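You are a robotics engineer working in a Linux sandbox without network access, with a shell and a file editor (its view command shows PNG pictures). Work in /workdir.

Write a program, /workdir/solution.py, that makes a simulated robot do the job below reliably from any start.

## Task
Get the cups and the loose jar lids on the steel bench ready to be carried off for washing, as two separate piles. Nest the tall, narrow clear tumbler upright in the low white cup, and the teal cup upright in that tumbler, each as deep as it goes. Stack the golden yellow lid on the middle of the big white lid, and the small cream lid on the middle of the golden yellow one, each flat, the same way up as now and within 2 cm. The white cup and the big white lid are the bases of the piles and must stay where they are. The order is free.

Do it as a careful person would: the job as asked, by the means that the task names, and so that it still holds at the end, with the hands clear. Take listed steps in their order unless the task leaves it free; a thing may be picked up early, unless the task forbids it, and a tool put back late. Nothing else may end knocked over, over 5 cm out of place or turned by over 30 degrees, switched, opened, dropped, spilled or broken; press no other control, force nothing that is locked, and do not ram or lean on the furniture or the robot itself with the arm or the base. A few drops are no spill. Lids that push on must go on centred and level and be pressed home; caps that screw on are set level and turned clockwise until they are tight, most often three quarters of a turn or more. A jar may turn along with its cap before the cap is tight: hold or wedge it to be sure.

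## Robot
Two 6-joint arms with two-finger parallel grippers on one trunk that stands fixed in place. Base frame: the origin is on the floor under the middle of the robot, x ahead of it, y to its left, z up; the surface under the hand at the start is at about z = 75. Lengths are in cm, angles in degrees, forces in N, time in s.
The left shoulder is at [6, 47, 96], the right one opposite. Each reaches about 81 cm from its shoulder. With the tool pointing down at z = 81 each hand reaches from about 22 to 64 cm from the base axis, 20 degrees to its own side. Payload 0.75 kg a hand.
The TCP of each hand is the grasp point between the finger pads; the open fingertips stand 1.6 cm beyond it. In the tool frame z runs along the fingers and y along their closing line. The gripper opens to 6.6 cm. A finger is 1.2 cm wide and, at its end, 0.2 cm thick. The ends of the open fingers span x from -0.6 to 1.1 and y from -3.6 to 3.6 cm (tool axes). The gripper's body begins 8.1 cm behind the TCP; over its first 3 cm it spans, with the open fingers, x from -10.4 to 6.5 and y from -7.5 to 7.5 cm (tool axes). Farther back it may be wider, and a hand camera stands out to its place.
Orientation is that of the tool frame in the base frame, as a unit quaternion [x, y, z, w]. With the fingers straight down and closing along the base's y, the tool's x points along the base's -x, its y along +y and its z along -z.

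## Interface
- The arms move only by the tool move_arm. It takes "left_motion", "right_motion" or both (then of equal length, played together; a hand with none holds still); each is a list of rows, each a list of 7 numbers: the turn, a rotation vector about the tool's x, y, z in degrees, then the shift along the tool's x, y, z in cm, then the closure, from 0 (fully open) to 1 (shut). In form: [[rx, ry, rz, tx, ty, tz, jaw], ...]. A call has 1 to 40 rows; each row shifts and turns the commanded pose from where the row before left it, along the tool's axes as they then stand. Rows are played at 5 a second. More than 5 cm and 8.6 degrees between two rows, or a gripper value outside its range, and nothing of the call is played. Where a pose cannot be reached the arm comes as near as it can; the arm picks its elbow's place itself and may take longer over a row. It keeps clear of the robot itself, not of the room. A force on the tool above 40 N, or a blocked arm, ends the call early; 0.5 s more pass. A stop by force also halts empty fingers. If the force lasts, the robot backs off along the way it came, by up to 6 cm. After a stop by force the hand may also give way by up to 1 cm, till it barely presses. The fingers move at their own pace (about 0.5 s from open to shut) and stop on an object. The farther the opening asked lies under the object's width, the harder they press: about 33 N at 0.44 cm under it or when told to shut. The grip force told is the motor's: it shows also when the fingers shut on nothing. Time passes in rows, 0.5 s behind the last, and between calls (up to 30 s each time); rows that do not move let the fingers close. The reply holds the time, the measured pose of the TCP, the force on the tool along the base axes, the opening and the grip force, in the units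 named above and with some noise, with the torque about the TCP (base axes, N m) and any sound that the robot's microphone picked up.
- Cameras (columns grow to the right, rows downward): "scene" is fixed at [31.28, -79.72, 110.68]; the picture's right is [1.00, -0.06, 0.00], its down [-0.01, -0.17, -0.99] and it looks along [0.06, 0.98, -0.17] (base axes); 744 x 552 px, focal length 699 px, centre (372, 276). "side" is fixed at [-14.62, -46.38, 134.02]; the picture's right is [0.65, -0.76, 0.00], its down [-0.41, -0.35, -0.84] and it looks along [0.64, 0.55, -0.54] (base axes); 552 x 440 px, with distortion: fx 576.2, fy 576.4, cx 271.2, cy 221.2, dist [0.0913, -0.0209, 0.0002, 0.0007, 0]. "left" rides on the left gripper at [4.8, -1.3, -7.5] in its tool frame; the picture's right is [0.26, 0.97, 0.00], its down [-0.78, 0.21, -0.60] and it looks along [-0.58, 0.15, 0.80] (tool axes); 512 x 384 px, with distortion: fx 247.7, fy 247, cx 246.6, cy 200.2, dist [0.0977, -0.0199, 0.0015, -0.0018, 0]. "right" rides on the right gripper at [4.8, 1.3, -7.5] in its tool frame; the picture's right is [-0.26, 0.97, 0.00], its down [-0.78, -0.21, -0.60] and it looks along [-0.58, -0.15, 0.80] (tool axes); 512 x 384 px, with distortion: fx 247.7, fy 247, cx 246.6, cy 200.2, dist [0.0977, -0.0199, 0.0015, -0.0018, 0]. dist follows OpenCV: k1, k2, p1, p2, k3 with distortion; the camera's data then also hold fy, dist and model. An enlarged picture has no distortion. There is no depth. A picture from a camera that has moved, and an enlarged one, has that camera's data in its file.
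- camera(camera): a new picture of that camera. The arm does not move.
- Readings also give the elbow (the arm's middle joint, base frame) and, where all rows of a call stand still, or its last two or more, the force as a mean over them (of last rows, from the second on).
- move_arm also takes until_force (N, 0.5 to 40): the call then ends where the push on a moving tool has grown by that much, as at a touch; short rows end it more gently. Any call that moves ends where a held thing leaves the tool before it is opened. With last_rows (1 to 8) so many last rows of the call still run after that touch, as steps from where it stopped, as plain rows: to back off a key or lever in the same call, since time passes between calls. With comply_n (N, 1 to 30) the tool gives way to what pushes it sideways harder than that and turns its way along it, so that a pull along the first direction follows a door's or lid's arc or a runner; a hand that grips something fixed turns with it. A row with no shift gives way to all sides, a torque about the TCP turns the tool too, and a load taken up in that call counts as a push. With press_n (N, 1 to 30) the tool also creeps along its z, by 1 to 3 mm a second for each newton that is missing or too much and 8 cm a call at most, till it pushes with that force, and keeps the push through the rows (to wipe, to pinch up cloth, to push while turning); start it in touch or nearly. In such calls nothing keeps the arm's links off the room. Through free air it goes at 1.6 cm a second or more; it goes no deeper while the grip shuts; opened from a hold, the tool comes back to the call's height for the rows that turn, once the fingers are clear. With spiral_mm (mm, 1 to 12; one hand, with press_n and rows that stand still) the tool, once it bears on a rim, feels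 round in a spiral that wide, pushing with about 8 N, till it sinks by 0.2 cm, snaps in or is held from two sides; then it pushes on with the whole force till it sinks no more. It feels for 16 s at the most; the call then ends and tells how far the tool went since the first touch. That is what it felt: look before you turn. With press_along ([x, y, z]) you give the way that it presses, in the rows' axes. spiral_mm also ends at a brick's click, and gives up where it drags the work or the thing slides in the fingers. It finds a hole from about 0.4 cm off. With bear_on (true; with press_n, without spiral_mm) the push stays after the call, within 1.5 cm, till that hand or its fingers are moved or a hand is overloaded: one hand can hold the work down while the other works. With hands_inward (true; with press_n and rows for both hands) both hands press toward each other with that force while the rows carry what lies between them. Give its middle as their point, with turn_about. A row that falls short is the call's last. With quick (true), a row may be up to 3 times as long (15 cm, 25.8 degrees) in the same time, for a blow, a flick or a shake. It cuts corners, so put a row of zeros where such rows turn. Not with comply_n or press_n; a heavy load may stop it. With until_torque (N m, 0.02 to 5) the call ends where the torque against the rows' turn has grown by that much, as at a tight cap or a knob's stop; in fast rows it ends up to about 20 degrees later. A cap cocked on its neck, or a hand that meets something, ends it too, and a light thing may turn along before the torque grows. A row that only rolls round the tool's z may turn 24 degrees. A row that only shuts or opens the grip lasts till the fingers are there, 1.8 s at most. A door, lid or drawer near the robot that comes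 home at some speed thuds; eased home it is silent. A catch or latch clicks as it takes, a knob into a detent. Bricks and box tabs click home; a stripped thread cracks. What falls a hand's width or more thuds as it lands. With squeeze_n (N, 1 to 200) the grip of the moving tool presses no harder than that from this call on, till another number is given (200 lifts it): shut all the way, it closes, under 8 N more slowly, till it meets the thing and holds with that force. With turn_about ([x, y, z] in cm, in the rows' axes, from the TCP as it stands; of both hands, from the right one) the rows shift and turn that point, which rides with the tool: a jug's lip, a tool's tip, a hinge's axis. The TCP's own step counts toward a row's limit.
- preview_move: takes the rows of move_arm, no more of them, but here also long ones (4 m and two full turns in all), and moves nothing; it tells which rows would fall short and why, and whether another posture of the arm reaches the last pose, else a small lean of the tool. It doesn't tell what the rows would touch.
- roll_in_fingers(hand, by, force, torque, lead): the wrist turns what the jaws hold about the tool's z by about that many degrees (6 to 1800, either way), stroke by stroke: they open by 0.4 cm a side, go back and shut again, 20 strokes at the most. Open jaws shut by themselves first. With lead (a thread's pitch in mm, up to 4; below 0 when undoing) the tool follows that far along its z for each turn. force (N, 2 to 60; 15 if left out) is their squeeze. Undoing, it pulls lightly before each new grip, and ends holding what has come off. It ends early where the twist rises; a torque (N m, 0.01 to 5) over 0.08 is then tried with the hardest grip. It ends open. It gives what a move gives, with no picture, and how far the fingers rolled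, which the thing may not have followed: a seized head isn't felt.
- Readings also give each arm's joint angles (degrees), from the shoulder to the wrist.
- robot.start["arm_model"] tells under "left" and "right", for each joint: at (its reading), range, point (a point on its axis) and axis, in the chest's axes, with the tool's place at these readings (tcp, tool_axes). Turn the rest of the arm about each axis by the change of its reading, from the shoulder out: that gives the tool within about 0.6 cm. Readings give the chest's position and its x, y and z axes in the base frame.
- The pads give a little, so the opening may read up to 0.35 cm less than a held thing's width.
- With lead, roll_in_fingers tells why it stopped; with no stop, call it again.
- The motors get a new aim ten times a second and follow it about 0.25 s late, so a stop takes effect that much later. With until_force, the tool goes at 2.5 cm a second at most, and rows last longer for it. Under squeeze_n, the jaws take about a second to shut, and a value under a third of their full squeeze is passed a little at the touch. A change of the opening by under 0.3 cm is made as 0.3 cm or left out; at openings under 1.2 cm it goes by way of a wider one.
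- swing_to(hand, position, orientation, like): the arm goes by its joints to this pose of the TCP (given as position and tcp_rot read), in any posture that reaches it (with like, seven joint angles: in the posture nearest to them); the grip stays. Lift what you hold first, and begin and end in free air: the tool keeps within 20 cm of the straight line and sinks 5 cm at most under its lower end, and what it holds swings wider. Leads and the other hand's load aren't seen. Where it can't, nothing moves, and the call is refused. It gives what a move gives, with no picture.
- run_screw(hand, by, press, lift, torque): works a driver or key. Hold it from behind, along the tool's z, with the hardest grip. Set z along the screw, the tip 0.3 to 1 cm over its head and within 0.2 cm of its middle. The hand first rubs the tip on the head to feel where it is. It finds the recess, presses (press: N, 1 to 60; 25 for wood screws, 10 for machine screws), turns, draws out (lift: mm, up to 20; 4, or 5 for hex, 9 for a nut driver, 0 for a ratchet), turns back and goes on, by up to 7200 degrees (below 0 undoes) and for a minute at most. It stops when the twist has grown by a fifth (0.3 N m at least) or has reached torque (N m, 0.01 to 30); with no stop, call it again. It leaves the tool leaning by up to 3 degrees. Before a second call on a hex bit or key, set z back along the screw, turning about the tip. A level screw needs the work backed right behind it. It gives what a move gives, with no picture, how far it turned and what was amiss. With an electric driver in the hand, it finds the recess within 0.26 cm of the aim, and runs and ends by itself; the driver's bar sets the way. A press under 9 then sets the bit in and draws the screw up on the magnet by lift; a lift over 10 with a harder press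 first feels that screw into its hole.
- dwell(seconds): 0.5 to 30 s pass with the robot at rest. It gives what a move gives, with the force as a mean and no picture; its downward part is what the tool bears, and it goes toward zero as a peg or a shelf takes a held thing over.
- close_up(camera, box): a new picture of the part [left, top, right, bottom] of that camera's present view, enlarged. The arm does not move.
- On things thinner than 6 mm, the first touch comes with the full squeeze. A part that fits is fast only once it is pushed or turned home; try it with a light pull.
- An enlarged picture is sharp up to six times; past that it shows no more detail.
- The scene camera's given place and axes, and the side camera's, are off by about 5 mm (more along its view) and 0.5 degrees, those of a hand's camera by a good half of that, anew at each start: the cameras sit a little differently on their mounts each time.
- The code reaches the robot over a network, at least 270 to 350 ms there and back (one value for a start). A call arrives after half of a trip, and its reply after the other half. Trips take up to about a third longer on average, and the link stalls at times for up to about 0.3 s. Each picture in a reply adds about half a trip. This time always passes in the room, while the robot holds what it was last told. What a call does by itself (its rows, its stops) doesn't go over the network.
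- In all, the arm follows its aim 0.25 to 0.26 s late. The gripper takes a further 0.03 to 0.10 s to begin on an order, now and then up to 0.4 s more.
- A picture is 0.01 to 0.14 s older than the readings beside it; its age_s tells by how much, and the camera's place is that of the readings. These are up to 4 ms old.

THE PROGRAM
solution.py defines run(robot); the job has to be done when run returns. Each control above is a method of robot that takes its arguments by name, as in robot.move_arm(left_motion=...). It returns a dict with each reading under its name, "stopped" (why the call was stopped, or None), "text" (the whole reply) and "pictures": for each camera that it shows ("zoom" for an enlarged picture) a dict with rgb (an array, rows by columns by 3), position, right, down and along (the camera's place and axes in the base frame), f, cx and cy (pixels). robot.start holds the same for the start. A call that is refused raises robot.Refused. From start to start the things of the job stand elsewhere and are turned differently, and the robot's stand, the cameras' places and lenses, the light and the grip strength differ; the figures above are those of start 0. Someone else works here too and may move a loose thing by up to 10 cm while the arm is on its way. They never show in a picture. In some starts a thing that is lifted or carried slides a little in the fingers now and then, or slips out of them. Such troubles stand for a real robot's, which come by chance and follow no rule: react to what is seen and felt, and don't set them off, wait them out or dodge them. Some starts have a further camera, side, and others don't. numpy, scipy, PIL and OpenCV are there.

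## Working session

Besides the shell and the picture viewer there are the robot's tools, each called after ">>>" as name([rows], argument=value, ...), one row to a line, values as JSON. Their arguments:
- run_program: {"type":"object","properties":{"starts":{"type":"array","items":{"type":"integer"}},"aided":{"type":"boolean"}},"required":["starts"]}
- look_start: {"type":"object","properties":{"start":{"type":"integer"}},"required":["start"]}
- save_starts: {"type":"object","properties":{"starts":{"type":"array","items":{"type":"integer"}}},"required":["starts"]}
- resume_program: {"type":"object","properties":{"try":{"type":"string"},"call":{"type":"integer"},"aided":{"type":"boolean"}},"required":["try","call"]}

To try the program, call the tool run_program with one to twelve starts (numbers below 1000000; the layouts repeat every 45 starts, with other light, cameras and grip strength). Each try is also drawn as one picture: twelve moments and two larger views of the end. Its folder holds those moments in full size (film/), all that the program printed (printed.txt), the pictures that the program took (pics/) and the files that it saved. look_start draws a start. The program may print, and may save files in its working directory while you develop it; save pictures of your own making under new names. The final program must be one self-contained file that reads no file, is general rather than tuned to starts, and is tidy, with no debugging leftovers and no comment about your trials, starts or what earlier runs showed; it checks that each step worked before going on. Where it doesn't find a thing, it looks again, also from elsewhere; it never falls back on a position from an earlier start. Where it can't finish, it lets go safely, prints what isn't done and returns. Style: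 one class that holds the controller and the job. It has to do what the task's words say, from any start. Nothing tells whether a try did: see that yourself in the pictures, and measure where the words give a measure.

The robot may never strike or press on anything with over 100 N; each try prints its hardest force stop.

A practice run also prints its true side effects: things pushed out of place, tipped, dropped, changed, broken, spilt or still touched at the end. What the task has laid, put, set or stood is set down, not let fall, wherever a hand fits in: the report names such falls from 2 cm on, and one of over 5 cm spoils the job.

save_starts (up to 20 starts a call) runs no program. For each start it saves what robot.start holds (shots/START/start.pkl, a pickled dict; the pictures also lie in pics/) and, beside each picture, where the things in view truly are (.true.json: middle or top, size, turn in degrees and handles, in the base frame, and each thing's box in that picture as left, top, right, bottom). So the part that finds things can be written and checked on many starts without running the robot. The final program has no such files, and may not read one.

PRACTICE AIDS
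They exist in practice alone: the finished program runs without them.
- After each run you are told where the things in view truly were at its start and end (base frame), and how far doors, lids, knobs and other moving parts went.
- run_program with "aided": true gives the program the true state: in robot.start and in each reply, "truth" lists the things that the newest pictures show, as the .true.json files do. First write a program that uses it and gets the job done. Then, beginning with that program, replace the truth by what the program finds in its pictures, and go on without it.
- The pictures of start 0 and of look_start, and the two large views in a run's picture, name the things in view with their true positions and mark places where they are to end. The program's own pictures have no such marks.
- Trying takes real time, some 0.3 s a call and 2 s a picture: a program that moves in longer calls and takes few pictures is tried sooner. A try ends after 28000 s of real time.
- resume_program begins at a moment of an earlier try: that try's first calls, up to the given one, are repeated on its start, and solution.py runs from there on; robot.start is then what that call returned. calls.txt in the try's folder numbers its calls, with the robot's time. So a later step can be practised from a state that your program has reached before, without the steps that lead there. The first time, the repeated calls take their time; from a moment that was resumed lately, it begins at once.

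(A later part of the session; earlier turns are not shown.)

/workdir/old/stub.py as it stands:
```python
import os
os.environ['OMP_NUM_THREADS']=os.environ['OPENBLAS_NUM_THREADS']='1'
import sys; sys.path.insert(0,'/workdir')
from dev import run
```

>>> run_program(starts=[135,137,140,143,146,149,152,155])

```text
start 135: the program ran to its end; ended at 283 s after 164 calls; force stops 0; side effects: none; picture: runs/019_start135/film.png
truly, at the start (base frame, cm): tooth glass middle [50.1, -22.7, 80.3], turned -96.0 degrees; weighing cup middle [36.0, -15.4, 78.0], turned 20.0 degrees; rinsing cup middle [58.1, -7.3, 79.3], turned 14.0 degrees; day cream lid middle [44.0, 0.0, 75.6], turned 90.0 degrees; night cream lid middle [32.0, 2.0, 75.6], turned 90.0 degrees; eye balm lid middle [40.0, 10.0, 75.6], turned 90.0 degrees; shoe polisher switch middle [48.5, 23.0, 85.0], slid to 0.0 (shut 0.0, open 2.2); polishing brush middle [58.0, 4.3, 87.0], turned to -0.0 degrees (shut 0.0, open 360.0); shoe polisher middle [58.0, 19.0, 85.0], turned -90.0 degrees
truly, at the end (base frame, cm): tooth glass middle [36.1, -15.4, 80.7], turned -101.0 degrees; weighing cup middle [36.0, -15.4, 78.0], turned 20.0 degrees; rinsing cup middle [36.1, -15.4, 83.0], turned 13.0 degrees; day cream lid middle [32.0, 2.0, 76.9], turned 90.0 degrees; night cream lid middle [32.0, 2.0, 75.6], turned 90.0 degrees; eye balm lid middle [32.0, 1.9, 78.2], turned 90.0 degrees; shoe polisher switch middle [48.5, 23.0, 85.0], slid to 0.0 (shut 0.0, open 2.2); shoe polisher middle [58.0, 19.0, 85.0], turned -90.0 degrees; left ankle boot middle [32.0, 52.0, 84.3], turned 90.0 degrees; shoe dryer middle [48.5, -42.0, 87.5], turned -90.0 degrees; dehumidifier switch middle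 [51.5, 55.0, 108.0], slid to 0.0 (shut 0.0, open 2.0); shoe dryer start button middle [59.7, -52.0, 89.0], slid to -0.0 (shut 0.0, open 0.3); polishing brush middle [58.0, 4.3, 87.0], turned to -0.0 degrees (shut 0.0, open 360.0)
truly, parts that move: shoe polisher switch slides from 0 (shut) to 22 (open) mm: 0 at the start, 0 to 0 on the way, 0 at the end; polishing brush turns from 0 (shut) to 360 (open) degrees: -0 at the start, -0 to -0 on the way, -0 at the end; dehumidifier switch slides from 0 (shut) to 20 (open) mm: 0 at the start, 0 to 0 on the way, 0 at the end; shoe dryer start button slides from 0 (shut) to 3 (open) mm: -0 at the start, -0 to -0 on the way, -0 at the end

start 137: the program ran to its end; ended at 280 s after 161 calls; force stops 0; side effects: none; picture: runs/019_start137/film.png
truly, at the start (base frame, cm): tooth glass middle [47.8, -20.5, 80.3], turned -179.0 degrees; weighing cup middle [32.7, -18.3, 78.0], turned 69.0 degrees; rinsing cup middle [60.6, -21.2, 79.3], turned -69.0 degrees; day cream lid middle [49.0, -5.0, 75.6], turned 90.0 degrees; night cream lid middle [37.0, -3.0, 75.6], turned 90.0 degrees; eye balm lid middle [45.0, 5.0, 75.6], turned 90.0 degrees; shoe polisher switch middle [53.5, 18.0, 85.0], slid to 0.0 (shut 0.0, open 2.2); polishing brush middle [63.0, -0.7, 87.0], turned to -0.0 degrees (shut 0.0, open 360.0); shoe polisher middle [63.0, 14.0, 85.0], turned -90.0 degrees
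truly, at the end (base frame, cm): tooth glass middle [32.8, -18.4, 80.7], turned 177.0 degrees; weighing cup middle [32.7, -18.3, 78.0], turned 70.0 degrees; rinsing cup middle [32.7, -18.4, 82.9], turned -74.0 degrees; day cream lid middle [37.0, -3.2, 76.9], turned 75.0 degrees; night cream lid middle [37.0, -3.2, 75.6], turned 90.0 degrees; eye balm lid middle [37.0, -3.2, 78.2], turned 74.0 degrees; shoe polisher switch middle [53.5, 18.0, 85.0], slid to 0.0 (shut 0.0, open 2.2); left ankle boot middle [37.0, 47.0, 84.3], turned 90.0 degrees; shoe polisher middle [63.0, 14.0, 85.0], turned -90.0 degrees; shoe dryer middle [53.5, -47.0, 87.5], turned -90.0 degrees
truly, parts that move: shoe polisher switch slides from 0 (shut) to 22 (open) mm: 0 at the start, 0 to 0 on the way, 0 at the end; polishing brush turns from 0 (shut) to 360 (open) degrees: -0 at the start, -0 to -0 on the way, -0 at the end; shoe dryer start button slides from 0 (shut) to 3 (open) mm: -0 at the start, -0 to -0 on the way, -0 at the end

start 140: the program ran to its end; ended at 275 s after 164 calls; force stops 0; side effects: none; picture: runs/019_start140/film.png
truly, at the start (base frame, cm): tooth glass middle [49.8, -21.2, 80.3], turned 175.0 degrees; weighing cup middle [33.3, -18.4, 78.0], turned -152.0 degrees; rinsing cup middle [55.6, -10.1, 79.3], turned 134.0 degrees; day cream lid middle [44.0, 0.0, 75.6], turned 90.0 degrees; night cream lid middle [32.0, 2.0, 75.6], turned 90.0 degrees; eye balm lid middle [40.0, 10.0, 75.6], turned 90.0 degrees; shoe polisher switch middle [48.5, 23.0, 85.0], slid to 0.0 (shut 0.0, open 2.2); shoe dryer middle [48.5, -42.0, 87.5], turned -90.0 degrees; polishing brush middle [58.0, 4.3, 87.0], turned to -0.0 degrees (shut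 0.0, open 360.0); shoe polisher middle [58.0, 19.0, 85.0], turned -90.0 degrees; shoe dryer start button middle [59.7, -52.0, 89.0], slid to -0.0 (shut 0.0, open 0.3)
truly, at the end (base frame, cm): tooth glass middle [33.2, -18.3, 80.7], turned 175.0 degrees; weighing cup middle [33.3, -18.4, 78.0], turned -152.0 degrees; rinsing cup middle [33.2, -18.4, 83.0], turned 139.0 degrees; day cream lid middle [31.9, 1.9, 76.9], turned 90.0 degrees; night cream lid middle [32.0, 2.0, 75.6], turned 90.0 degrees; eye balm lid middle [32.0, 2.0, 78.2], turned 89.0 degrees; shoe polisher switch middle [48.5, 23.0, 85.0], slid to 0.0 (shut 0.0, open 2.2); shoe polisher middle [58.0, 19.0, 85.0], turned -90.0 degrees; shoe dryer middle [48.5, -42.0, 87.5], turned -90.0 degrees; left ankle boot middle [32.0, 52.0, 84.3], turned 90.0 degrees; polishing brush middle [58.0, 4.3, 87.0], turned to -0.0 degrees (shut 0.0, open 360.0); shoe dryer start button middle [59.7, -52.0, 89.0], slid to -0.0 (shut 0.0, open 0.3)
truly, parts that move: shoe polisher switch slides from 0 (shut) to 22 (open) mm: 0 at the start, 0 to 0 on the way, 0 at the end; polishing brush turns from 0 (shut) to 360 (open) degrees: -0 at the start, -0 to -0 on the way, -0 at the end; shoe dryer start button slides from 0 (shut) to 3 (open) mm: -0 at the start, -0 to -0 on the way, -0 at the end

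start 143: the program ran to its end; ended at 775 s after 494 calls; force stops 0; side effects: none; picture: runs/019_start143/film.png
truly, at the start (base frame, cm): tooth glass middle [49.0, -11.3, 80.3], turned 0.0 degrees; weighing cup middle [36.6, -10.1, 78.0], turned -72.0 degrees; rinsing cup middle [59.7, -5.0, 79.3], turned -30.0 degrees; day cream lid middle [49.0, 0.0, 75.6], turned 90.0 degrees; night cream lid middle [37.0, 2.0, 75.6], turned 90.0 degrees; eye balm lid middle [45.0, 10.0, 75.6], turned 90.0 degrees; shoe polisher switch middle [53.5, 23.0, 85.0], slid to 0.0 (shut 0.0, open 2.2); polishing brush middle [63.0, 4.3, 87.0], turned to -0.0 degrees (shut 0.0, open 360.0); shoe polisher middle [63.0, 19.0, 85.0], turned -90.0 degrees
truly, at the end (base frame, cm): tooth glass middle [37.1, -8.8, 80.7], turned -23.0 degrees; weighing cup middle [36.9, -9.1, 78.0], turned -75.0 degrees; rinsing cup middle [37.1, -8.8, 83.1], turned -60.0 degrees; day cream lid middle [37.2, 1.9, 76.9], turned 90.0 degrees; night cream lid middle [37.0, 2.0, 75.6], turned 90.0 degrees; eye balm lid middle [37.2, 2.1, 78.2], turned 90.0 degrees; shoe polisher switch middle [53.5, 23.0, 85.0], slid to 0.0 (shut 0.0, open 2.2); left ankle boot middle [37.0, 52.0, 84.3], turned 90.0 degrees; shoe polisher middle [63.0, 19.0, 85.0], turned -90.0 degrees; shoe dryer middle [53.5, -42.0, 87.5], turned -90.0 degrees; shoe dryer start button middle [64.7, -52.0, 89.0], slid to -0.0 (shut 0.0, open 0.3)
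truly, parts that move: shoe polisher switch slides from 0 (shut) to 22 (open) mm: 0 at the start, 0 to 0 on the way, 0 at the end; polishing brush turns from 0 (shut) to 360 (open) degrees: -0 at the start, -0 to -0 on the way, -0 at the end; dehumidifier switch slides from 0 (shut) to 20 (open) mm: 0 at the start, 0 to 0 on the way, 0 at the end; shoe dryer start button slides from 0 (shut) to 3 (open) mm: -0 at the start, -0 to -0 on the way, -0 at the end
Setback: the teal cup does not sit as it should.
Setback: the clear tumbler clings to the teal cup.
Setback: the clear tumbler clings to the teal cup.
Setback: the clear tumbler clings to the teal cup.
Setback: the clear tumbler clings to the teal cup.
Setback: the clear tumbler clings to the teal cup.
Not done: the teal cup is not seen in its place with the clear tumbler.

start 146: the program ran to its end; ended at 308 s after 170 calls; force stops 0; side effects: none; picture: runs/019_start146/film.png
truly, at the start (base frame, cm): tooth glass middle [58.9, -26.6, 80.3], turned 56.0 degrees; weighing cup middle [34.5, -22.7, 78.0], turned 2.0 degrees; rinsing cup middle [61.2, -10.0, 79.3], turned 57.0 degrees; day cream lid middle [49.0, -5.0, 75.6], turned 90.0 degrees; night cream lid middle [37.0, -3.0, 75.6], turned 90.0 degrees; eye balm lid middle [45.0, 5.0, 75.6], turned 90.0 degrees; shoe polisher switch middle [53.5, 18.0, 85.0], slid to 0.0 (shut 0.0, open 2.2); polishing brush middle [63.0, -0.7, 87.0], turned to -0.0 degrees (shut 0.0, open 360.0); shoe polisher middle [63.0, 14.0, 85.0], turned -90.0 degrees
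truly, at the end (base frame, cm): tooth glass middle [34.3, -23.0, 80.7], turned 51.0 degrees; weighing cup middle [34.5, -22.7, 78.0], turned 1.0 degrees; rinsing cup middle [34.3, -23.0, 83.0], turned 82.0 degrees; day cream lid middle [36.9, -3.1, 76.9], turned 91.0 degrees; night cream lid middle [37.0, -3.0, 75.6], turned 90.0 degrees; eye balm lid middle [36.8, -3.0, 78.2], turned 90.0 degrees; shoe polisher switch middle [53.5, 18.0, 85.0], slid to 0.0 (shut 0.0, open 2.2); left ankle boot middle [37.0, 47.0, 84.3], turned 90.0 degrees; shoe polisher middle [63.0, 14.0, 85.0], turned -90.0 degrees; shoe dryer middle [53.5, -47.0, 87.5], turned -90.0 degrees; polishing brush middle [63.0, -0.7, 87.0], turned to -0.0 degrees (shut 0.0, open 360.0)
truly, parts that move: shoe polisher switch slides from 0 (shut) to 22 (open) mm: 0 at the start, 0 to 0 on the way, 0 at the end; polishing brush turns from 0 (shut) to 360 (open) degrees: -0 at the start, -0 to -0 on the way, -0 at the end; dehumidifier switch slides from 0 (shut) to 20 (open) mm: 0 at the start, 0 to 0 on the way, 0 at the end; shoe dryer start button slides from 0 (shut) to 3 (open) mm: -0 at the start, -0 to -0 on the way, -0 at the end

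start 149: the program ran to its end; ended at 281 s after 158 calls; force stops 0; side effects: none; picture: runs/019_start149/film.png
truly, at the start (base frame, cm): tooth glass middle [50.9, -16.7, 80.3], turned -123.0 degrees; weighing cup middle [33.3, -7.3, 78.0], turned 8.0 degrees; rinsing cup middle [57.2, 1.6, 79.3], turned -106.0 degrees; day cream lid middle [49.0, 5.0, 75.6], turned 90.0 degrees; night cream lid middle [37.0, 7.0, 75.6], turned 90.0 degrees; eye balm lid middle [45.0, 15.0, 75.6], turned 90.0 degrees; shoe polisher switch middle [53.5, 28.0, 85.0], slid to 0.0 (shut 0.0, open 2.2); polishing brush middle [63.0, 9.3, 87.0], turned to -0.0 degrees (shut 0.0, open 360.0); shoe polisher middle [63.0, 24.0, 85.0], turned -90.0 degrees; shoe dryer middle [53.5, -37.0, 87.5], turned -90.0 degrees
truly, at the end (base frame, cm): tooth glass middle [33.2, -7.5, 80.7], turned -124.0 degrees; weighing cup middle [33.3, -7.3, 78.0], turned 8.0 degrees; rinsing cup middle [33.2, -7.5, 82.9], turned -124.0 degrees; day cream lid middle [36.8, 6.7, 76.9], turned 61.0 degrees; night cream lid middle [36.9, 6.4, 75.6], turned 90.0 degrees; eye balm lid middle [36.8, 6.8, 78.2], turned 89.0 degrees; shoe polisher switch middle [53.5, 28.0, 85.0], slid to 0.0 (shut 0.0, open 2.2); left ankle boot middle [37.0, 57.0, 84.3], turned 90.0 degrees; shoe polisher middle [63.0, 24.0, 85.0], turned -90.0 degrees; shoe dryer middle [53.5, -37.0, 87.5], turned -90.0 degrees; shoe dryer start button middle [64.7, -47.0, 89.0], slid to -0.0 (shut 0.0, open 0.3); polishing brush middle [63.0, 9.3, 87.0], turned to -0.0 degrees (shut 0.0, open 360.0)
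truly, parts that move: shoe polisher switch slides from 0 (shut) to 22 (open) mm: 0 at the start, 0 to 0 on the way, 0 at the end; polishing brush turns from 0 (shut) to 360 (open) degrees: -0 at the start, -0 to -0 on the way, -0 at the end; shoe dryer start button slides from 0 (shut) to 3 (open) mm: -0 at the start, -0 to -0 on the way, -0 at the end

start 152: the program ran to its end; ended at 335 s after 160 calls; force stops 0; side effects: tooth glass tipped; picture: runs/019_start152/film.png
truly, at the start (base frame, cm): tooth glass middle [53.0, -17.3, 80.3], turned 34.0 degrees; weighing cup middle [33.4, -24.0, 78.0], turned -69.0 degrees; rinsing cup middle [64.2, -14.4, 79.3], turned 61.0 degrees; day cream lid middle [49.0, -5.0, 75.6], turned 90.0 degrees; night cream lid middle [37.0, -3.0, 75.6], turned 90.0 degrees; eye balm lid middle [45.0, 5.0, 75.6], turned 90.0 degrees; shoe polisher switch middle [53.5, 18.0, 85.0], slid to 0.0 (shut 0.0, open 2.2); polishing brush middle [63.0, -0.7, 87.0], turned to -0.0 degrees (shut 0.0, open 360.0); shoe dryer middle [53.5, -47.0, 87.5], turned -90.0 degrees; shoe polisher middle [63.0, 14.0, 85.0], turned -90.0 degrees
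truly, at the end (base frame, cm): tooth glass middle [63.7, -22.9, 78.2], turned 42.0 degrees; weighing cup middle [33.4, -24.0, 78.0], turned -69.0 degrees; rinsing cup middle [64.4, -14.2, 79.3], turned 63.0 degrees; day cream lid middle [36.9, -3.0, 76.9], turned 90.0 degrees; night cream lid middle [37.0, -3.0, 75.6], turned 90.0 degrees; eye balm lid middle [36.9, -3.1, 78.2], turned 74.0 degrees; shoe polisher switch middle [53.5, 18.0, 85.0], slid to 0.0 (shut 0.0, open 2.2); left ankle boot middle [37.0, 47.0, 84.3], turned 90.0 degrees; shoe polisher middle [63.0, 14.0, 85.0], turned -90.0 degrees; shoe dryer middle [53.5, -47.0, 87.5], turned -90.0 degrees
truly, parts that move: shoe polisher switch slides from 0 (shut) to 22 (open) mm: 0 at the start, 0 to 0 on the way, 0 at the end; polishing brush turns from 0 (shut) to 360 (open) degrees: -0 at the start, -0 to -0 on the way, -0 at the end; dehumidifier switch slides from 0 (shut) to 20 (open) mm: 0 at the start, 0 to 0 on the way, 0 at the end; shoe dryer start button slides from 0 (shut) to 3 (open) mm: -0 at the start, -0 to -0 on the way, -0 at the end
Setback: a move was stopped: stopped in row 12 (right hand): the held thing left the tool; the commanded pose is now the measured one.
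Setback: the clear tumbler is not seen where it should be.
Setback: there is no room to take the clear tumbler.
Setback: there is no room to take the clear tumbler.
Setback: there is no room to take the clear tumbler.
Setback: there is no room to take the clear tumbler.
Not done: the clear tumbler is not seen in its place with the white cup.
Not done: the teal cup is not seen in its place with the clear tumbler.

start 155: the program ran to its end; ended at 323 s after 187 calls; force stops 0; side effects: none; picture: runs/019_start155/film.png
truly, at the start (base frame, cm): tooth glass middle [54.6, -16.1, 80.3], turned 103.0 degrees; weighing cup middle [32.1, -15.4, 78.0], turned -96.0 degrees; rinsing cup middle [51.9, -4.4, 79.3], turned -133.0 degrees; day cream lid middle [49.0, 5.0, 75.6], turned 90.0 degrees; night cream lid middle [37.0, 7.0, 75.6], turned 90.0 degrees; eye balm lid middle [45.0, 15.0, 75.6], turned 90.0 degrees; shoe polisher switch middle [53.5, 28.0, 85.0], slid to 0.0 (shut 0.0, open 2.2); right trainer middle [41.0, -76.9, 81.0], turned -180.0 degrees; left trainer middle [43.0, -65.0, 81.0], turned 180.0 degrees; polishing brush middle [63.0, 9.3, 87.0], turned to -0.0 degrees (shut 0.0, open 360.0); shoe polisher middle [63.0, 24.0, 85.0], turned -90.0 degrees; spin dryer lid middle [59.8, -100.0, 105.7], turned to -0.0 degrees (shut 0.0, open 95.0); catch jug middle [38.5, -100.0, 80.5], turned -90.0 degrees
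truly, at the end (base frame, cm): tooth glass middle [32.0, -15.3, 80.7], turned 99.0 degrees; weighing cup middle [32.1, -15.4, 78.0], turned -96.0 degrees; rinsing cup middle [32.0, -15.3, 82.9], turned -113.0 degrees; day cream lid middle [37.0, 6.9, 76.9], turned 88.0 degrees; night cream lid middle [37.0, 7.0, 75.6], turned 90.0 degrees; eye balm lid middle [36.9, 6.8, 78.2], turned 89.0 degrees; shoe polisher switch middle [53.5, 28.0, 85.0], slid to 0.0 (shut 0.0, open 2.2); left ankle boot middle [37.0, 57.0, 84.3], turned 90.0 degrees; shoe polisher middle [63.0, 24.0, 85.0], turned -90.0 degrees; shoe dryer middle [53.5, -37.0, 87.5], turned -90.0 degrees; shoe dryer start button middle [64.7, -47.0, 89.0], slid to -0.0 (shut 0.0, open 0.3); polishing brush middle [63.0, 9.3, 87.0], turned to -0.0 degrees (shut 0.0, open 360.0); left trainer middle [43.0, -65.0, 81.0], turned 180.0 degrees
truly, parts that move: shoe polisher switch slides from 0 (shut) to 22 (open) mm: 0 at the start, 0 to 0 on the way, 0 at the end; polishing brush turns from 0 (shut) to 360 (open) degrees: -0 at the start, -0 to -0 on the way, -0 at the end; spin dryer lid turns from 0 (shut) to 95 (open) degrees: -0 at the start, -0 to -0 on the way, -0 at the end; shoe dryer start button slides from 0 (shut) to 3 (open) mm: -0 at the start, -0 to -0 on the way, -0 at the end
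```

View /workdir/runs/019_start143/film.png

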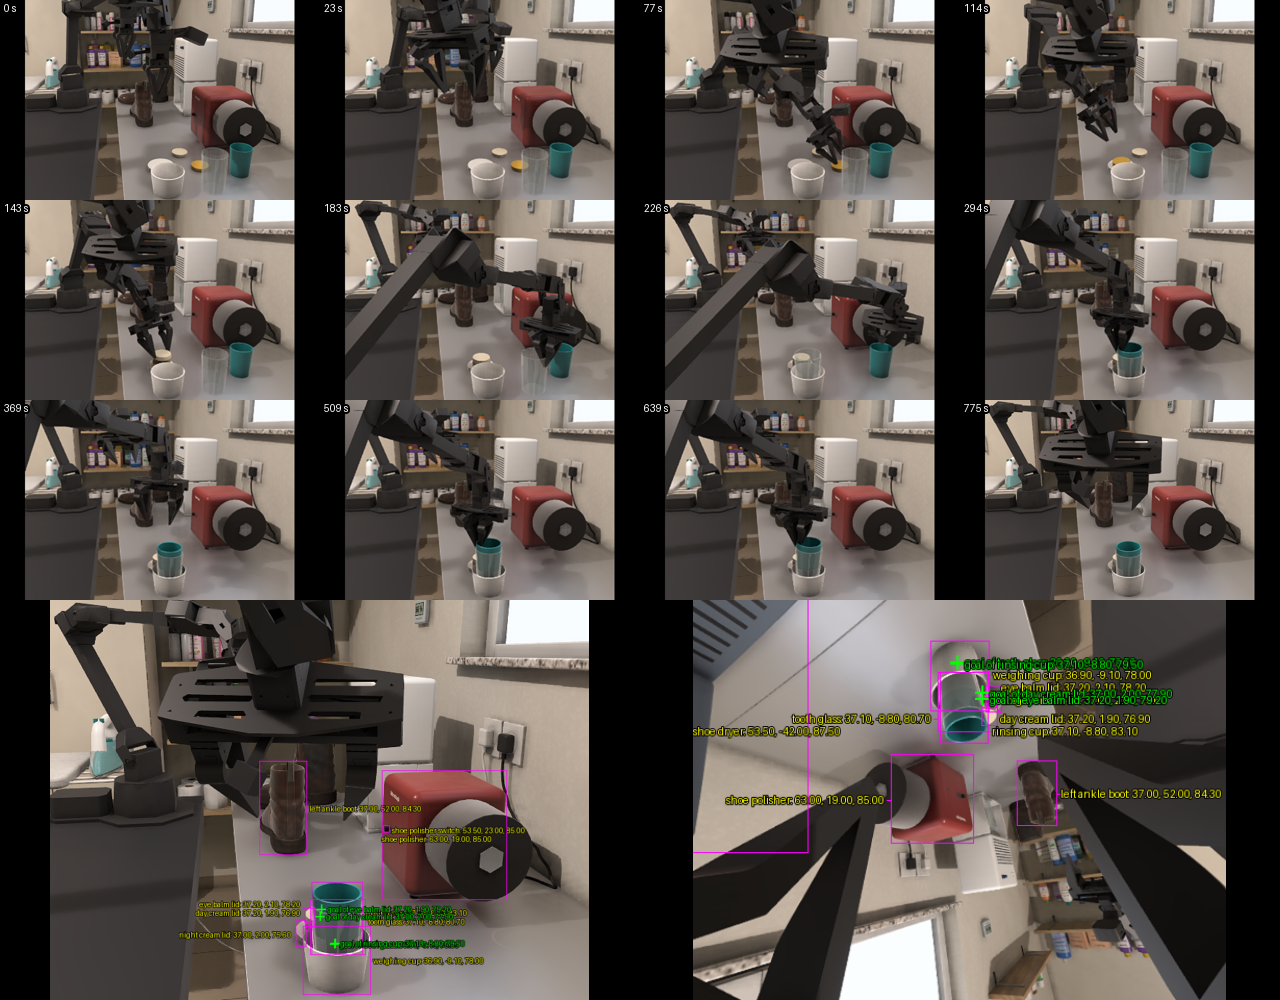

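View /workdir/runs/019_start152/film.png

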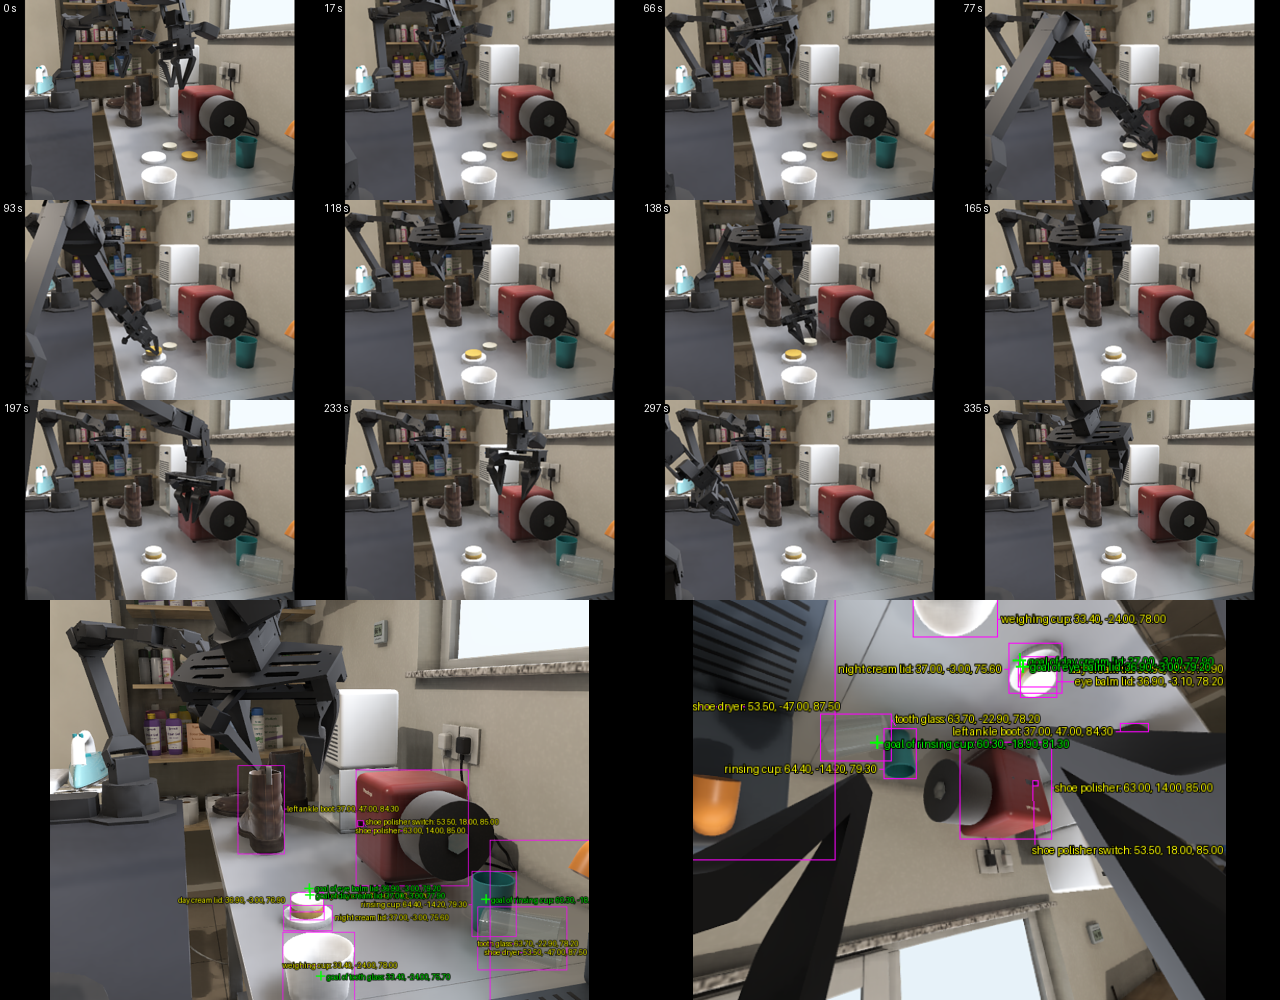

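```bash
cd /workdir && cat runs/019_start143/printed.txt; awk '{printf "%s:%s:%s ", $1,$2,substr($4,1,4)}' runs/019_start143/calls.txt | cut -c1-4200; echo; awk '{printf "%s:%s:%s ", $1,$2,substr($4,1,4)}' runs/019_start152/calls.txt
```

```text
Setback: the teal cup does not sit as it should.
Setback: the clear tumbler clings to the teal cup.
Setback: the clear tumbler clings to the teal cup.
Setback: the clear tumbler clings to the teal cup.
Setback: the clear tumbler clings to the teal cup.
Setback: the clear tumbler clings to the teal cup.
Not done: the teal cup is not seen in its place with the clear tumbler.
1:1.5:move 2:3.0:swin 3:4.9:move 4:6.4:swin 5:6.7:came 6:7.2:came 7:7.7:came 8:8.2:came 9:10.8:move 10:11.2:came 11:16.4:move 12:16.7:came 13:19.7:move 14:20.0:came 15:22.6:move 16:22.9:came 17:28.1:move 18:28.4:came 19:31.4:move 20:31.7:came 21:66.9:move 22:72.0:move 23:72.3:clos 24:72.8:clos 25:73.3:clos 26:73.7:clos 27:77.2:move 28:78.9:move 29:79.2:clos 30:79.7:clos 31:80.2:clos 32:80.6:clos 33:83.8:move 34:85.8:move 35:88.5:move 36:88.8:clos 37:89.3:clos 38:89.8:clos 39:90.3:clos 40:95.0:move 41:95.3:clos 42:95.8:clos 43:96.3:clos 44:96.8:clos 45:100.1:move 46:102.0:move 47:103.4:move 48:105.8:move 49:108.2:move 50:108.5:clos 51:109.0:clos 52:109.5:clos 53:110.0:clos 54:114.0:move 55:121.5:move 56:121.8:clos 57:122.3:clos 58:122.8:clos 59:123.3:clos 60:126.8:move 61:127.1:clos 62:127.6:clos 63:128.1:clos 64:128.6:clos 65:131.8:move 66:133.8:move 67:135.8:move 68:136.1:clos 69:136.6:clos 70:137.1:clos 71:137.6:clos 72:142.3:move 73:142.7:clos 74:143.2:clos 75:143.7:clos 76:144.1:clos 77:147.2:move 78:149.1:move 79:150.5:move 80:152.9:move 81:155.2:move 82:155.5:clos 83:156.0:clos 84:156.4:clos 85:156.9:clos 86:162.6:move 87:168.6:move 88:168.9:clos 89:169.4:clos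 90:170.0:clos 91:170.4:clos 92:173.6:move 93:175.3:move 94:175.7:clos 95:176.1:clos 96:176.6:clos 97:177.1:clos 98:181.1:move 99:182.7:move 100:185.6:move 101:185.9:clos 102:186.4:clos 103:186.8:clos 104:187.3:clos 105:193.1:move 106:193.4:clos 107:193.9:clos 108:194.4:clos 109:194.9:clos 110:198.4:move 111:202.2:move 112:203.6:move 113:206.0:move 114:208.2:move 115:208.6:clos 116:209.1:clos 117:209.6:clos 118:210.1:clos 119:214.4:move 120:218.9:move 121:219.2:clos 122:219.7:clos 123:220.2:clos 124:220.7:clos 125:224.0:move 126:224.3:clos 127:224.8:clos 128:225.3:clos 129:225.8:clos 130:229.4:move 131:231.0:move 132:233.8:move 133:234.1:clos 134:234.6:clos 135:235.1:clos 136:235.6:clos 137:242.8:move 138:243.1:clos 139:243.6:clos 140:244.1:clos 141:244.6:clos 142:248.2:move 143:251.8:move 144:253.2:move 145:253.6:clos 146:254.1:clos 147:254.5:clos 148:255.0:clos 149:258.5:move 150:260.8:move 151:261.1:clos 152:261.6:clos 153:262.1:clos 154:262.6:clos 155:266.0:move 156:268.2:move 157:269.3:swin 158:269.6:clos 159:270.1:came 160:270.6:came 161:271.1:clos 162:273.9:move 163:277.4:move 164:277.7:clos 165:278.3:clos 166:278.8:clos 167:279.2:clos 168:282.5:move 169:282.8:clos 170:283.3:clos 171:283.8:clos 172:284.2:clos 173:287.8:move 174:293.8:move 175:296.0:move 176:297.9:move 177:301.7:dwel 178:302.0:clos 179:302.5:clos 180:303.0:clos 181:303.5:clos 182:308.9:dwel 183:309.2:clos 184:309.7:clos 185:310.2:clos 186:310.6:clos 187:315.6:dwel 188:316.0:clos 189:316.4:clos 190:316.9:clos 191:317.4:clos 192:322.9:dwel 193:323.3:clos 194:323.7:clos 195:324.2:clos 196:324.7:clos 197:329.6:dwel 198:329.9:clos 199:330.4:clos 200:330.9:clos 201:331.5:clos 202:336.3:dwel 203:336.6:clos 204:337.1:clos 205:337.6:clos 206:338.1:clos 207:343.0:dwel 208:343.3:clos 209:343.8:clos 210:344.3:clos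 211:344.8:clos 212:350.1:dwel 213:350.4:clos 214:350.9:clos 215:351.4:clos 216:351.9:clos 217:355.4:move 218:356.8:move 219:358.2:move 220:360.7:move 221:363.1:move 222:364.1:swin 223:364.5:clos 224:365.0:came 225:365.5:came 226:366.0:clos 227:369.2:move 228:369.5:clos 229:370.0:clos 230:370.4:clos 231:370.9:clos 232:374.1:move 233:374.4:clos 234:374.9:clos 235:375.4:clos 236:375.9:clos 237:379.8:move 238:385.8:move 239:388.2:move 240:390.1:move 241:391.7:move 242:395.6:dwel 243:395.9:clos 244:396.4:clos 245:396.8:clos 246:397.3:clos 247:402.3:dwel 248:402.6:clos 249:403.1:clos 250:403.6:clos 251:404.1:clos 252:409.1:dwel 253:409.4:clos 254:409.9:clos 255:410.4:clos 256:410.9:clos 257:416.4:dwel 258:416.8:clos 259:417.2:clos 260:417.7:clos 261:418.2:clos 262:423.9:dwel 263:424.3:clos 264:424.8:clos 265:425.3:clos 266:425.8:clos 267:431.4:dwel 268:431.7:clos 269:432.2:clos 270:432.7:clos 271:433.2:clos 272:438.2:dwel 273:438.5:clos 274:439.1:clos 275:439.6:clos 276:440.1:clos 277:445.4:dwel 278:445.8:clos 279:446.3:clos 280:446.8:clos 281:447.3:clos 282:451.2:move 283:452.7:move 284:454.2:move 285:456.6:move 286:458.9:move 287:460.0:swin 288:460.3:clos 289:460.8:came 290:461.3:came 291:461.8:

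1:1.7:move 2:3.8:swin 3:5.6:move 4:6.9:swin 5:7.2:came 6:7.7:came 7:8.2:came 8:8.7:came 9:11.3:move 10:11.6:came 11:16.8:move 12:17.1:came 13:20.1:move 14:20.5:came 15:23.1:move 16:23.4:came 17:28.6:move 18:28.9:came 19:31.9:move 20:32.2:came 21:66.4:move 22:71.7:move 23:72.0:clos 24:72.4:clos 25:72.9:clos 26:73.5:clos 27:77.1:move 28:77.4:clos 29:77.9:clos 30:78.3:clos 31:78.8:clos 32:82.3:move 33:83.7:move 34:85.9:move 35:86.2:clos 36:86.8:clos 37:87.3:clos 38:87.8:clos 39:92.5:move 40:92.8:clos 41:93.3:clos 42:93.8:clos 43:94.3:clos 44:97.3:move 45:99.2:move 46:100.6:move 47:103.0:move 48:105.3:move 49:105.7:clos 50:106.3:clos 51:106.8:clos 52:107.3:clos 53:117.6:move 54:119.0:move 55:124.0:move 56:124.3:clos 57:124.8:clos 58:125.2:clos 59:125.7:clos 60:129.0:move 61:129.4:clos 62:129.8:clos 63:130.3:clos 64:130.8:clos 65:134.0:move 66:135.5:move 67:137.9:move 68:138.2:clos 69:138.7:clos 70:139.2:clos 71:139.7:clos 72:144.5:move 73:144.8:clos 74:145.4:clos 75:145.8:clos 76:146.4:clos 77:149.3:move 78:151.1:move 79:152.6:move 80:155.0:move 81:157.2:move 82:157.5:clos 83:158.1:clos 84:158.5:clos 85:159.0:clos 86:164.9:move 87:171.2:move 88:171.5:clos 89:171.9:clos 90:172.4:clos 91:173.0:clos 92:176.3:move 93:176.6:clos 94:177.1:clos 95:177.6:clos 96:178.1:clos 97:182.0:move 98:183.6:move 99:186.3:move 100:186.7:clos 101:187.1:clos 102:187.6:clos 103:188.1:clos 104:193.2:move 105:194.6:move 106:197.1:move 107:199.5:move 108:200.6:swin 109:200.9:came 110:201.4:came 111:201.8:came 112:202.4:came 113:232.8:clos 114:233.3:came 115:233.8:came 116:234.2:clos 117:239.4:move 118:248.3:move 119:250.1:move 120:250.4:clos 121:250.8:clos 122:251.3:clos 123:251.8:clos 124:255.6:move 125:257.8:move 126:258.9:swin 127:259.1:clos 128:259.7:came 129:260.2:came 130:260.7:clos 131:262.5:came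 132:263.0:came 133:263.5:came 134:264.0:came 135:296.8:move 136:299.0:move 137:300.1:swin 138:300.4:clos 139:300.9:came 140:301.4:came 141:301.9:clos 142:305.4:clos 143:305.9:came 144:306.3:came 145:306.8:clos 146:310.0:clos 147:310.5:came 148:311.0:came 149:311.4:clos 150:313.9:clos 151:314.4:came 152:314.8:came 153:315.3:clos 154:325.9:move 155:328.1:move 156:332.6:move 157:332.9:clos 158:333.4:clos 159:333.9:clos 160:334.4:clos 
```

```bash
cd /workdir && cp old/stub.py solution.py && python3 - <<'E'
import json,glob,cv2,numpy as np
fs=sorted(glob.glob('runs/019_start143/pics/*.png'))
print(len(fs),[f.split('/')[-1] for f in fs[70:108]])
E
```

```text
326 ['138_zoom.png', '139_zoom.png', '140_zoom.png', '141_zoom.png', '145_zoom.png', '146_zoom.png', '147_zoom.png', '148_zoom.png', '150_zoom.png', '151_zoom.png', '152_zoom.png', '153_zoom.png', '158_zoom.png', '159_zoom.png', '160_zoom.png', '161_zoom.png', '164_zoom.png', '165_zoom.png', '166_zoom.png', '167_zoom.png', '171_zoom.png', '172_zoom.png', '173_zoom.png', '174_zoom.png', '178_zoom.png', '179_zoom.png', '180_zoom.png', '181_zoom.png', '185_zoom.png', '186_right.png', '187_left.png', '188_zoom.png', '192_zoom.png', '193_zoom.png', '194_zoom.png', '195_zoom.png', '197_zoom.png', '198_zoom.png']
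```

>>> run_program(starts=[143,152], aided=true)

```text
start 143: the program ran to its end; ended at 358 s after 209 calls; force stops 0; side effects: none; picture: runs/020_start143/film.png
truly, at the start (base frame, cm): tooth glass middle [49.0, -11.3, 80.3], turned 0.0 degrees; weighing cup middle [36.6, -10.1, 78.0], turned -72.0 degrees; rinsing cup middle [59.7, -5.0, 79.3], turned -30.0 degrees; day cream lid middle [49.0, 0.0, 75.6], turned 90.0 degrees; night cream lid middle [37.0, 2.0, 75.6], turned 90.0 degrees; eye balm lid middle [45.0, 10.0, 75.6], turned 90.0 degrees; shoe polisher switch middle [53.5, 23.0, 85.0], slid to 0.0 (shut 0.0, open 2.2); polishing brush middle [63.0, 4.3, 87.0], turned to -0.0 degrees (shut 0.0, open 360.0); shoe polisher middle [63.0, 19.0, 85.0], turned -90.0 degrees
truly, at the end (base frame, cm): tooth glass middle [36.7, -10.5, 80.7], turned -17.0 degrees; weighing cup middle [36.6, -10.2, 78.0], turned -72.0 degrees; rinsing cup middle [36.7, -10.5, 82.9], turned 18.0 degrees; day cream lid middle [36.9, 1.9, 76.9], turned 90.0 degrees; night cream lid middle [37.0, 2.0, 75.6], turned 90.0 degrees; eye balm lid middle [37.1, 1.9, 78.2], turned 90.0 degrees; shoe polisher switch middle [53.5, 23.0, 85.0], slid to 0.0 (shut 0.0, open 2.2); left ankle boot middle [37.0, 52.0, 84.3], turned 90.0 degrees; shoe polisher middle [63.0, 19.0, 85.0], turned -90.0 degrees; shoe dryer middle [53.5, -42.0, 87.5], turned -90.0 degrees
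truly, parts that move: shoe polisher switch slides from 0 (shut) to 22 (open) mm: 0 at the start, 0 to 0 on the way, 0 at the end; polishing brush turns from 0 (shut) to 360 (open) degrees: -0 at the start, -0 to -0 on the way, -0 at the end; dehumidifier switch slides from 0 (shut) to 20 (open) mm: 0 at the start, 0 to 0 on the way, 0 at the end

start 152: the program ran to its end; ended at 361 s after 210 calls; force stops 0; side effects: none; picture: runs/020_start152/film.png
truly, at the start (base frame, cm): tooth glass middle [53.0, -17.3, 80.3], turned 34.0 degrees; weighing cup middle [33.4, -24.0, 78.0], turned -69.0 degrees; rinsing cup middle [64.2, -14.4, 79.3], turned 61.0 degrees; day cream lid middle [49.0, -5.0, 75.6], turned 90.0 degrees; night cream lid middle [37.0, -3.0, 75.6], turned 90.0 degrees; eye balm lid middle [45.0, 5.0, 75.6], turned 90.0 degrees; shoe polisher switch middle [53.5, 18.0, 85.0], slid to 0.0 (shut 0.0, open 2.2); polishing brush middle [63.0, -0.7, 87.0], turned to -0.0 degrees (shut 0.0, open 360.0); shoe dryer middle [53.5, -47.0, 87.5], turned -90.0 degrees; shoe polisher middle [63.0, 14.0, 85.0], turned -90.0 degrees
truly, at the end (base frame, cm): tooth glass middle [33.5, -24.1, 80.7], turned 24.0 degrees; weighing cup middle [33.4, -24.0, 78.0], turned -69.0 degrees; rinsing cup middle [33.5, -24.1, 82.9], turned 64.0 degrees; day cream lid middle [37.0, -2.9, 76.9], turned 94.0 degrees; night cream lid middle [37.0, -3.0, 75.6], turned 90.0 degrees; eye balm lid middle [37.0, -3.1, 78.2], turned 90.0 degrees; shoe polisher switch middle [53.5, 18.0, 85.0], slid to 0.0 (shut 0.0, open 2.2); left ankle boot middle [37.0, 47.0, 84.3], turned 90.0 degrees; shoe polisher middle [63.0, 14.0, 85.0], turned -90.0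 degrees; polishing brush middle [63.0, -0.7, 87.0], turned to -0.0 degrees (shut 0.0, open 360.0); shoe dryer middle [53.5, -47.0, 87.5], turned -90.0 degrees
truly, parts that move: shoe polisher switch slides from 0 (shut) to 22 (open) mm: 0 at the start, 0 to 0 on the way, 0 at the end; polishing brush turns from 0 (shut) to 360 (open) degrees: -0 at the start, -0 to -0 on the way, -0 at the end; dehumidifier switch slides from 0 (shut) to 20 (open) mm: 0 at the start, 0 to 0 on the way, 0 at the end; shoe dryer start button slides from 0 (shut) to 3 (open) mm: -0 at the start, -0 to -0 on the way, -0 at the end
Setback: a move was stopped: stopped in row 6 (right hand): the held thing left the tool; the commanded pose is now the measured one.
Setback: the clear tumbler is not seen where it should be.
```

```bash
cd /workdir && cat ev.sh; ./ev.sh runs/020* | cut -c1-220; sed -n '/TAKE clear/,$p' runs/020_start143/log.txt | grep -E "==|seat|ease|off|grip|follow (white cup|clear|teal)|shifted" | cut -c1-250 | head -90
```

```text
#!/bin/bash
# events of runs
for d in "$@"; do echo "## $d"; grep -E "DROP|TURN|SLIDE| ease|SETBACK|STOPPED|TEXT|FIND|NOT FOUND|ASIDE|shifted| seat|Traceback|Error" $d/log.txt | cut -c1-${W:-230}; done
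## runs/020_start143
151   264  seat 1.06
159   276  ease True [-0.    0.15 -0.02]
172   297  seat 1.27
182   313  ease True [ 0.11 -0.14  0.03]
197   337  seat -0.03
## runs/020_start152
108   207 STOPPED [('clear tumbler', array([ 47.71, -19.86,  83.67]))] None stopped in row 6 (right hand): the held thing left the tool; the commanded pose is now the measured one
108   207 SETBACK a move was stopped: stopped in row 6 (right hand): the held thing left the tool; the commanded pose is now the measured one 
116   214 FIND clear tumbler [ 52.97 -23.84  75.  ] {'name': 'tooth glass', 'centre': [52.7, -23.6, 80.3], 'size': [7.2, 6.8, 10.5], 'yaw': 34.0, 'tilt': 0, 'foot_top_z': [75.0, 85.5]}
125   227 SETBACK the clear tumbler is not seen where it should be 
136   236 FIND clear tumbler [ 51.27 -28.74  75.01] {'name': 'tooth glass', 'centre': [51.2, -28.5, 80.3], 'size': [7.2, 6.8, 10.5], 'yaw': 34.0, 'tilt': 0, 'foot_top_z': [75.0, 85.5]}
198   337  seat -0.04
 92   173   follow teal cup scene:0.80/1.00 left:0.80/0.45 side:0.80/1.00
 92   173   follow white cup scene:0.79/1.00 left:0.71/0.37 side:0.67/0.93
 92   173   follow clear tumbler scene:0.83/1.00 right:0.64/0.99 left:0.77/0.94 side:0.73/0.58
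 92   173  == look clear t err[-0.34 -0.51 -0.04] tilt 0.0/0 z75.0 yaw 0.0
 97   178   follow teal cup scene:0.81/0.81 left:0.79/0.45 side:0.80/0.97
 97   178   follow white cup scene:0.80/1.00 left:0.69/0.37 side:0.66/0.82
 97   178   follow clear tumbler scene:0.82/0.98 right:0.69/0.89 left:0.75/0.90 side:0.73/0.39
 97   178  == look clear t err[-0.35 -0.5  -0.04] tilt 0.0/0 z75.0 yaw 0.0
100   188  grip right 1.00 0.26 21.90 [-5.9, -5.3, -0.8]
105   190   follow teal cup scene:0.82/0.71 right:0.48/0.58! left:0.78/0.36 side:0.81/0.82
105   190   follow white cup scene:0.79/1.00 left:0.70/0.31 side:0.66/0.73
105   190   follow clear tumbler scene:0.81/0.78 right:0.62/0.94 left:0.75/0.75 side:0.67/0.31
105   190  == look clear t err[-0.38 -0.38 -0.02] tilt 2.1/3 z77.0 yaw 3.0 rel36 -0 w0.26 grip[0.22 2.95 9.23]
110   198   follow teal cup scene:0.80/1.00 side:0.79/1.00
110   198   follow white cup scene:0.77/1.00 right:0.55/0.97 left:0.68/1.00 side:0.66/0.85
110   198   follow clear tumbler scene:0.78/0.75 right:0.60/0.89 left:0.64/0.77 side:0.81/0.31
110   198  == look clear t err[-0.38 -0.34  0.08] tilt 1.1/1 z83.4 yaw 3.0 rel36 -0 w0.26 grip[0.3  2.81 9.25] | white c err[-0.36 -0.39  0.01] tilt 0.1/0 z75.0 yaw -72.0
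110   198  off [-0.01 -0.15  1.72]
113   209  grip right 0.70 1.95 0.10 [-2.3, -1.6, -2.3]
119   214   follow teal cup scene:0.80/1.00 side:0.80/1.00
119   214   follow white cup scene:0.77/1.00 right:0.62/1.00 left:0.69/1.00 side:0.67/0.78
119   214   follow clear tumbler scene:0.84/0.73 right:0.64/1.00 left:0.72/0.70 side:0.68/0.45
119   214  == look clear t err[-0.34 -0.51 -0.07] tilt 0.1/0 z75.4 yaw 3.0
125   225   follow teal cup scene:0.80/1.00 right:0.94/0.51 left:0.78/0.69 side:0.79/0.41
125   225   follow white cup scene:0.78/1.00 side:0.76/0.34
125   225   follow clear tumbler scene:0.84/0.73
125   225  == look teal cu err[-0.35 -0.48 -0.06] tilt 0.0/0 z75.0 yaw -30.0
131   232   follow teal cup scene:0.81/0.86 right:0.87/0.64 left:0.79/0.66
131   232   follow white cup scene:0.77/1.00
131   232   follow clear tumbler scene:0.85/0.73
131   232  == look teal cu err[-0.35 -0.48 -0.06] tilt 0.0/0 z75.0 yaw -30.0
134   241  grip right 1.00 0.73 22.10 [12.7, 6.1, -0.1]
139   244   follow white cup scene:0.78/1.00
139   244   follow clear tumbler scene:0.85/0.73
139   244   follow teal cup scene:0.83/0.66 right:0.72/0.59 left:0.76/0.55
139   244  == look teal cu err[-0.33 -0.42 -0.01] tilt 3.8/4 z77.5 yaw -26.0 rel36 -7 w0.66 grip[4.94 2.44 6.47]
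144   253   follow white cup scene:0.77/1.00 left:0.67/0.93 side:0.69/0.85
144   253   follow clear tumbler scene:0.78/0.73 left:0.63/0.72 side:0.73/0.50
144   253   follow teal cup scene:0.80/0.71 right:0.75/0.60 left:0.64/0.80 side:0.88/0.39
144   253  == look teal cu err[-0.31 -0.33  0.03] tilt 0.4/0 z88.6 yaw -11.0 rel36 -5 w0.66 grip[5.   2.42 6.58] | clear t err[-0.35 -0.42 -0.05] tilt 0.1/0 z75.4 yaw 3.0
144   253  off [-0.03  0.01  1.99]
147   264  grip right 0.64 2.38 0.10 [-1.1, -0.4, -3.1]
151   264   follow white cup scene:0.80/0.79 left:0.69/0.64 side:0.74/0.50
151   264   follow teal cup scene:0.80/0.52 right:0.83/0.68 left:0.69/0.71
151   264  == look teal cu err[-0.42 -0.2   0.03] tilt 0.5/0 z79.7 yaw -10.0
151   264  seat 1.06
152   268  grip right 1.00 0.49 22.00 [2.7, 1.4, -0.1]
159   276   follow white cup scene:0.79/0.78 left:0.65/0.74 side:0.74/0.56
159   276   follow clear tumbler scene:0.84/0.51 left:0.73/0.48
159   276   follow teal cup scene:0.76/0.69 right:0.81/0.67 left:0.65/0.86 side:0.87/0.40
159   276  == look teal cu err[-0.45 -0.27  0.01] tilt 0.2/0 z80.9 yaw -19.0 rel36 -14 w0.49 grip[4.96 2.58 7.41] | clear t err[-0.44 -0.35 -0.08] tilt 0.1/0 z75.4 yaw -15.0
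159   276  ease True [-0.    0.15 -0.02]
165   286   follow white cup scene:0.77/0.97 left:0.68/0.93 side:0.67/0.90
165   286   follow clear tumbler scene:0.83/0.73 left:0.68/0.71 side:0.74/0.51
165   286   follow teal cup scene:0.75/0.87 right:0.81/0.64 left:0.62/0.85
165   286  == look teal cu err[-0.4  -0.36  0.02] tilt 0.2/1 z89.1 yaw 0.0 rel36 -14 w0.49 grip[4.88 2.6  7.48] | clear t err[-0.41 -0.28 -0.07] tilt 0.1/0 z75.4 yaw -16.0
165   286  off [0.2  0.21 2.49]
168   297  grip right 0.67 2.18 0.10 [0.7, 1.0, -3.5]
172   297   follow white cup scene:0.79/0.80 left:0.70/0.63 side:0.73/0.43
172   297   follow teal cup scene:0.78/0.64 right:0.83/0.68 left:0.67/0.75
172   297  == look teal cu err[-0.47 -0.22  0.02] tilt 0.4/1 z79.9 yaw 0.0
172   297  seat 1.27
173   301  grip right 1.00 0.46 22.30 [6.7, 5.3, 0.2]
182   313   follow white cup scene:0.80/0.79 left:0.65/0.74 side:0.76/0.54
182   313   follow clear tumbler scene:0.83/0.51 right:0.78/0.28 left:0.73/0.49
182   313   follow teal cup scene:0.76/0.84 right:0.78/0.68 left:0.63/0.91
182   313  == look teal cu err[-0.54 -0.3  -0.  ] tilt 1.2/1 z81.0 yaw -1.0 rel36 -16 w0.46 grip[5.15 2.57 7.87] | clear t err[-0.42 -0.22 -0.04] tilt 0.2/0 z75.4 yaw -17.0
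182   313  ease True [ 0.11 -0.14  0.03]
188   323   follow white cup scene:0.77/0.97 left:0.69/0.93 side:0.68/0.89
188   323   follow clear tumbler scene:0.83/0.73 left:0.68/0.70 side:0.71/0.56
188   323   follow teal cup scene:0.73/0.95 right:0.83/0.64 left:0.61/0.83
188   323  == look teal cu err[-0.38 -0.43  0.01] tilt 0.1/1 z89.5 yaw 17.0 rel36 -15 w0.46 grip[5.16 2.55 7.87] | clear t err[-0.44 -0.19 -0.05] tilt 0.1/0 z75.4 yaw -17.0
188   323  off [0.16 0.05 2.86]
193   337  grip right 0.67 2.15 0.00 [4.1, 1.6, 0.0]
197   337   follow white cup scene:0.80/0.79 left:0.70/0.62 side:0.68/0.48
197   337   follow teal cup scene:0.80/0.82 right:0.86/0.73 left:0.71/0.78
197   337  == look teal cu err[-0.48 -0.37  0.02] tilt 0.3/0 z78.7 yaw 18.0
197   337  seat -0.03
203   345   follow white cup scene:0.81/0.79 left:0.70/0.64 side:0.67/0.73
203   345   follow teal cup scene:0.81/0.82 right:0.93/0.44 left:0.75/0.79 side:0.87/0.38
203   345  == look teal cu err[-0.48 -0.4   0.01] tilt 0.3/0 z78.7 yaw 18.0
209   355   follow white cup scene:0.81/0.79 right:0.68/0.68 left:0.66/0.80 side:0.67/0.79
209   355   follow teal cup scene:0.81/0.82 right:0.87/0.82 left:0.68/0.82 side:0.90/0.84
209   355  == look cream l err[-0.47 -0.35  0.04] tilt 0.7/0 z77.6 yaw 90.0 | teal cu err[-0.52 -0.46  0.  ] tilt 0.4/0 z78.7 yaw 18.0
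```

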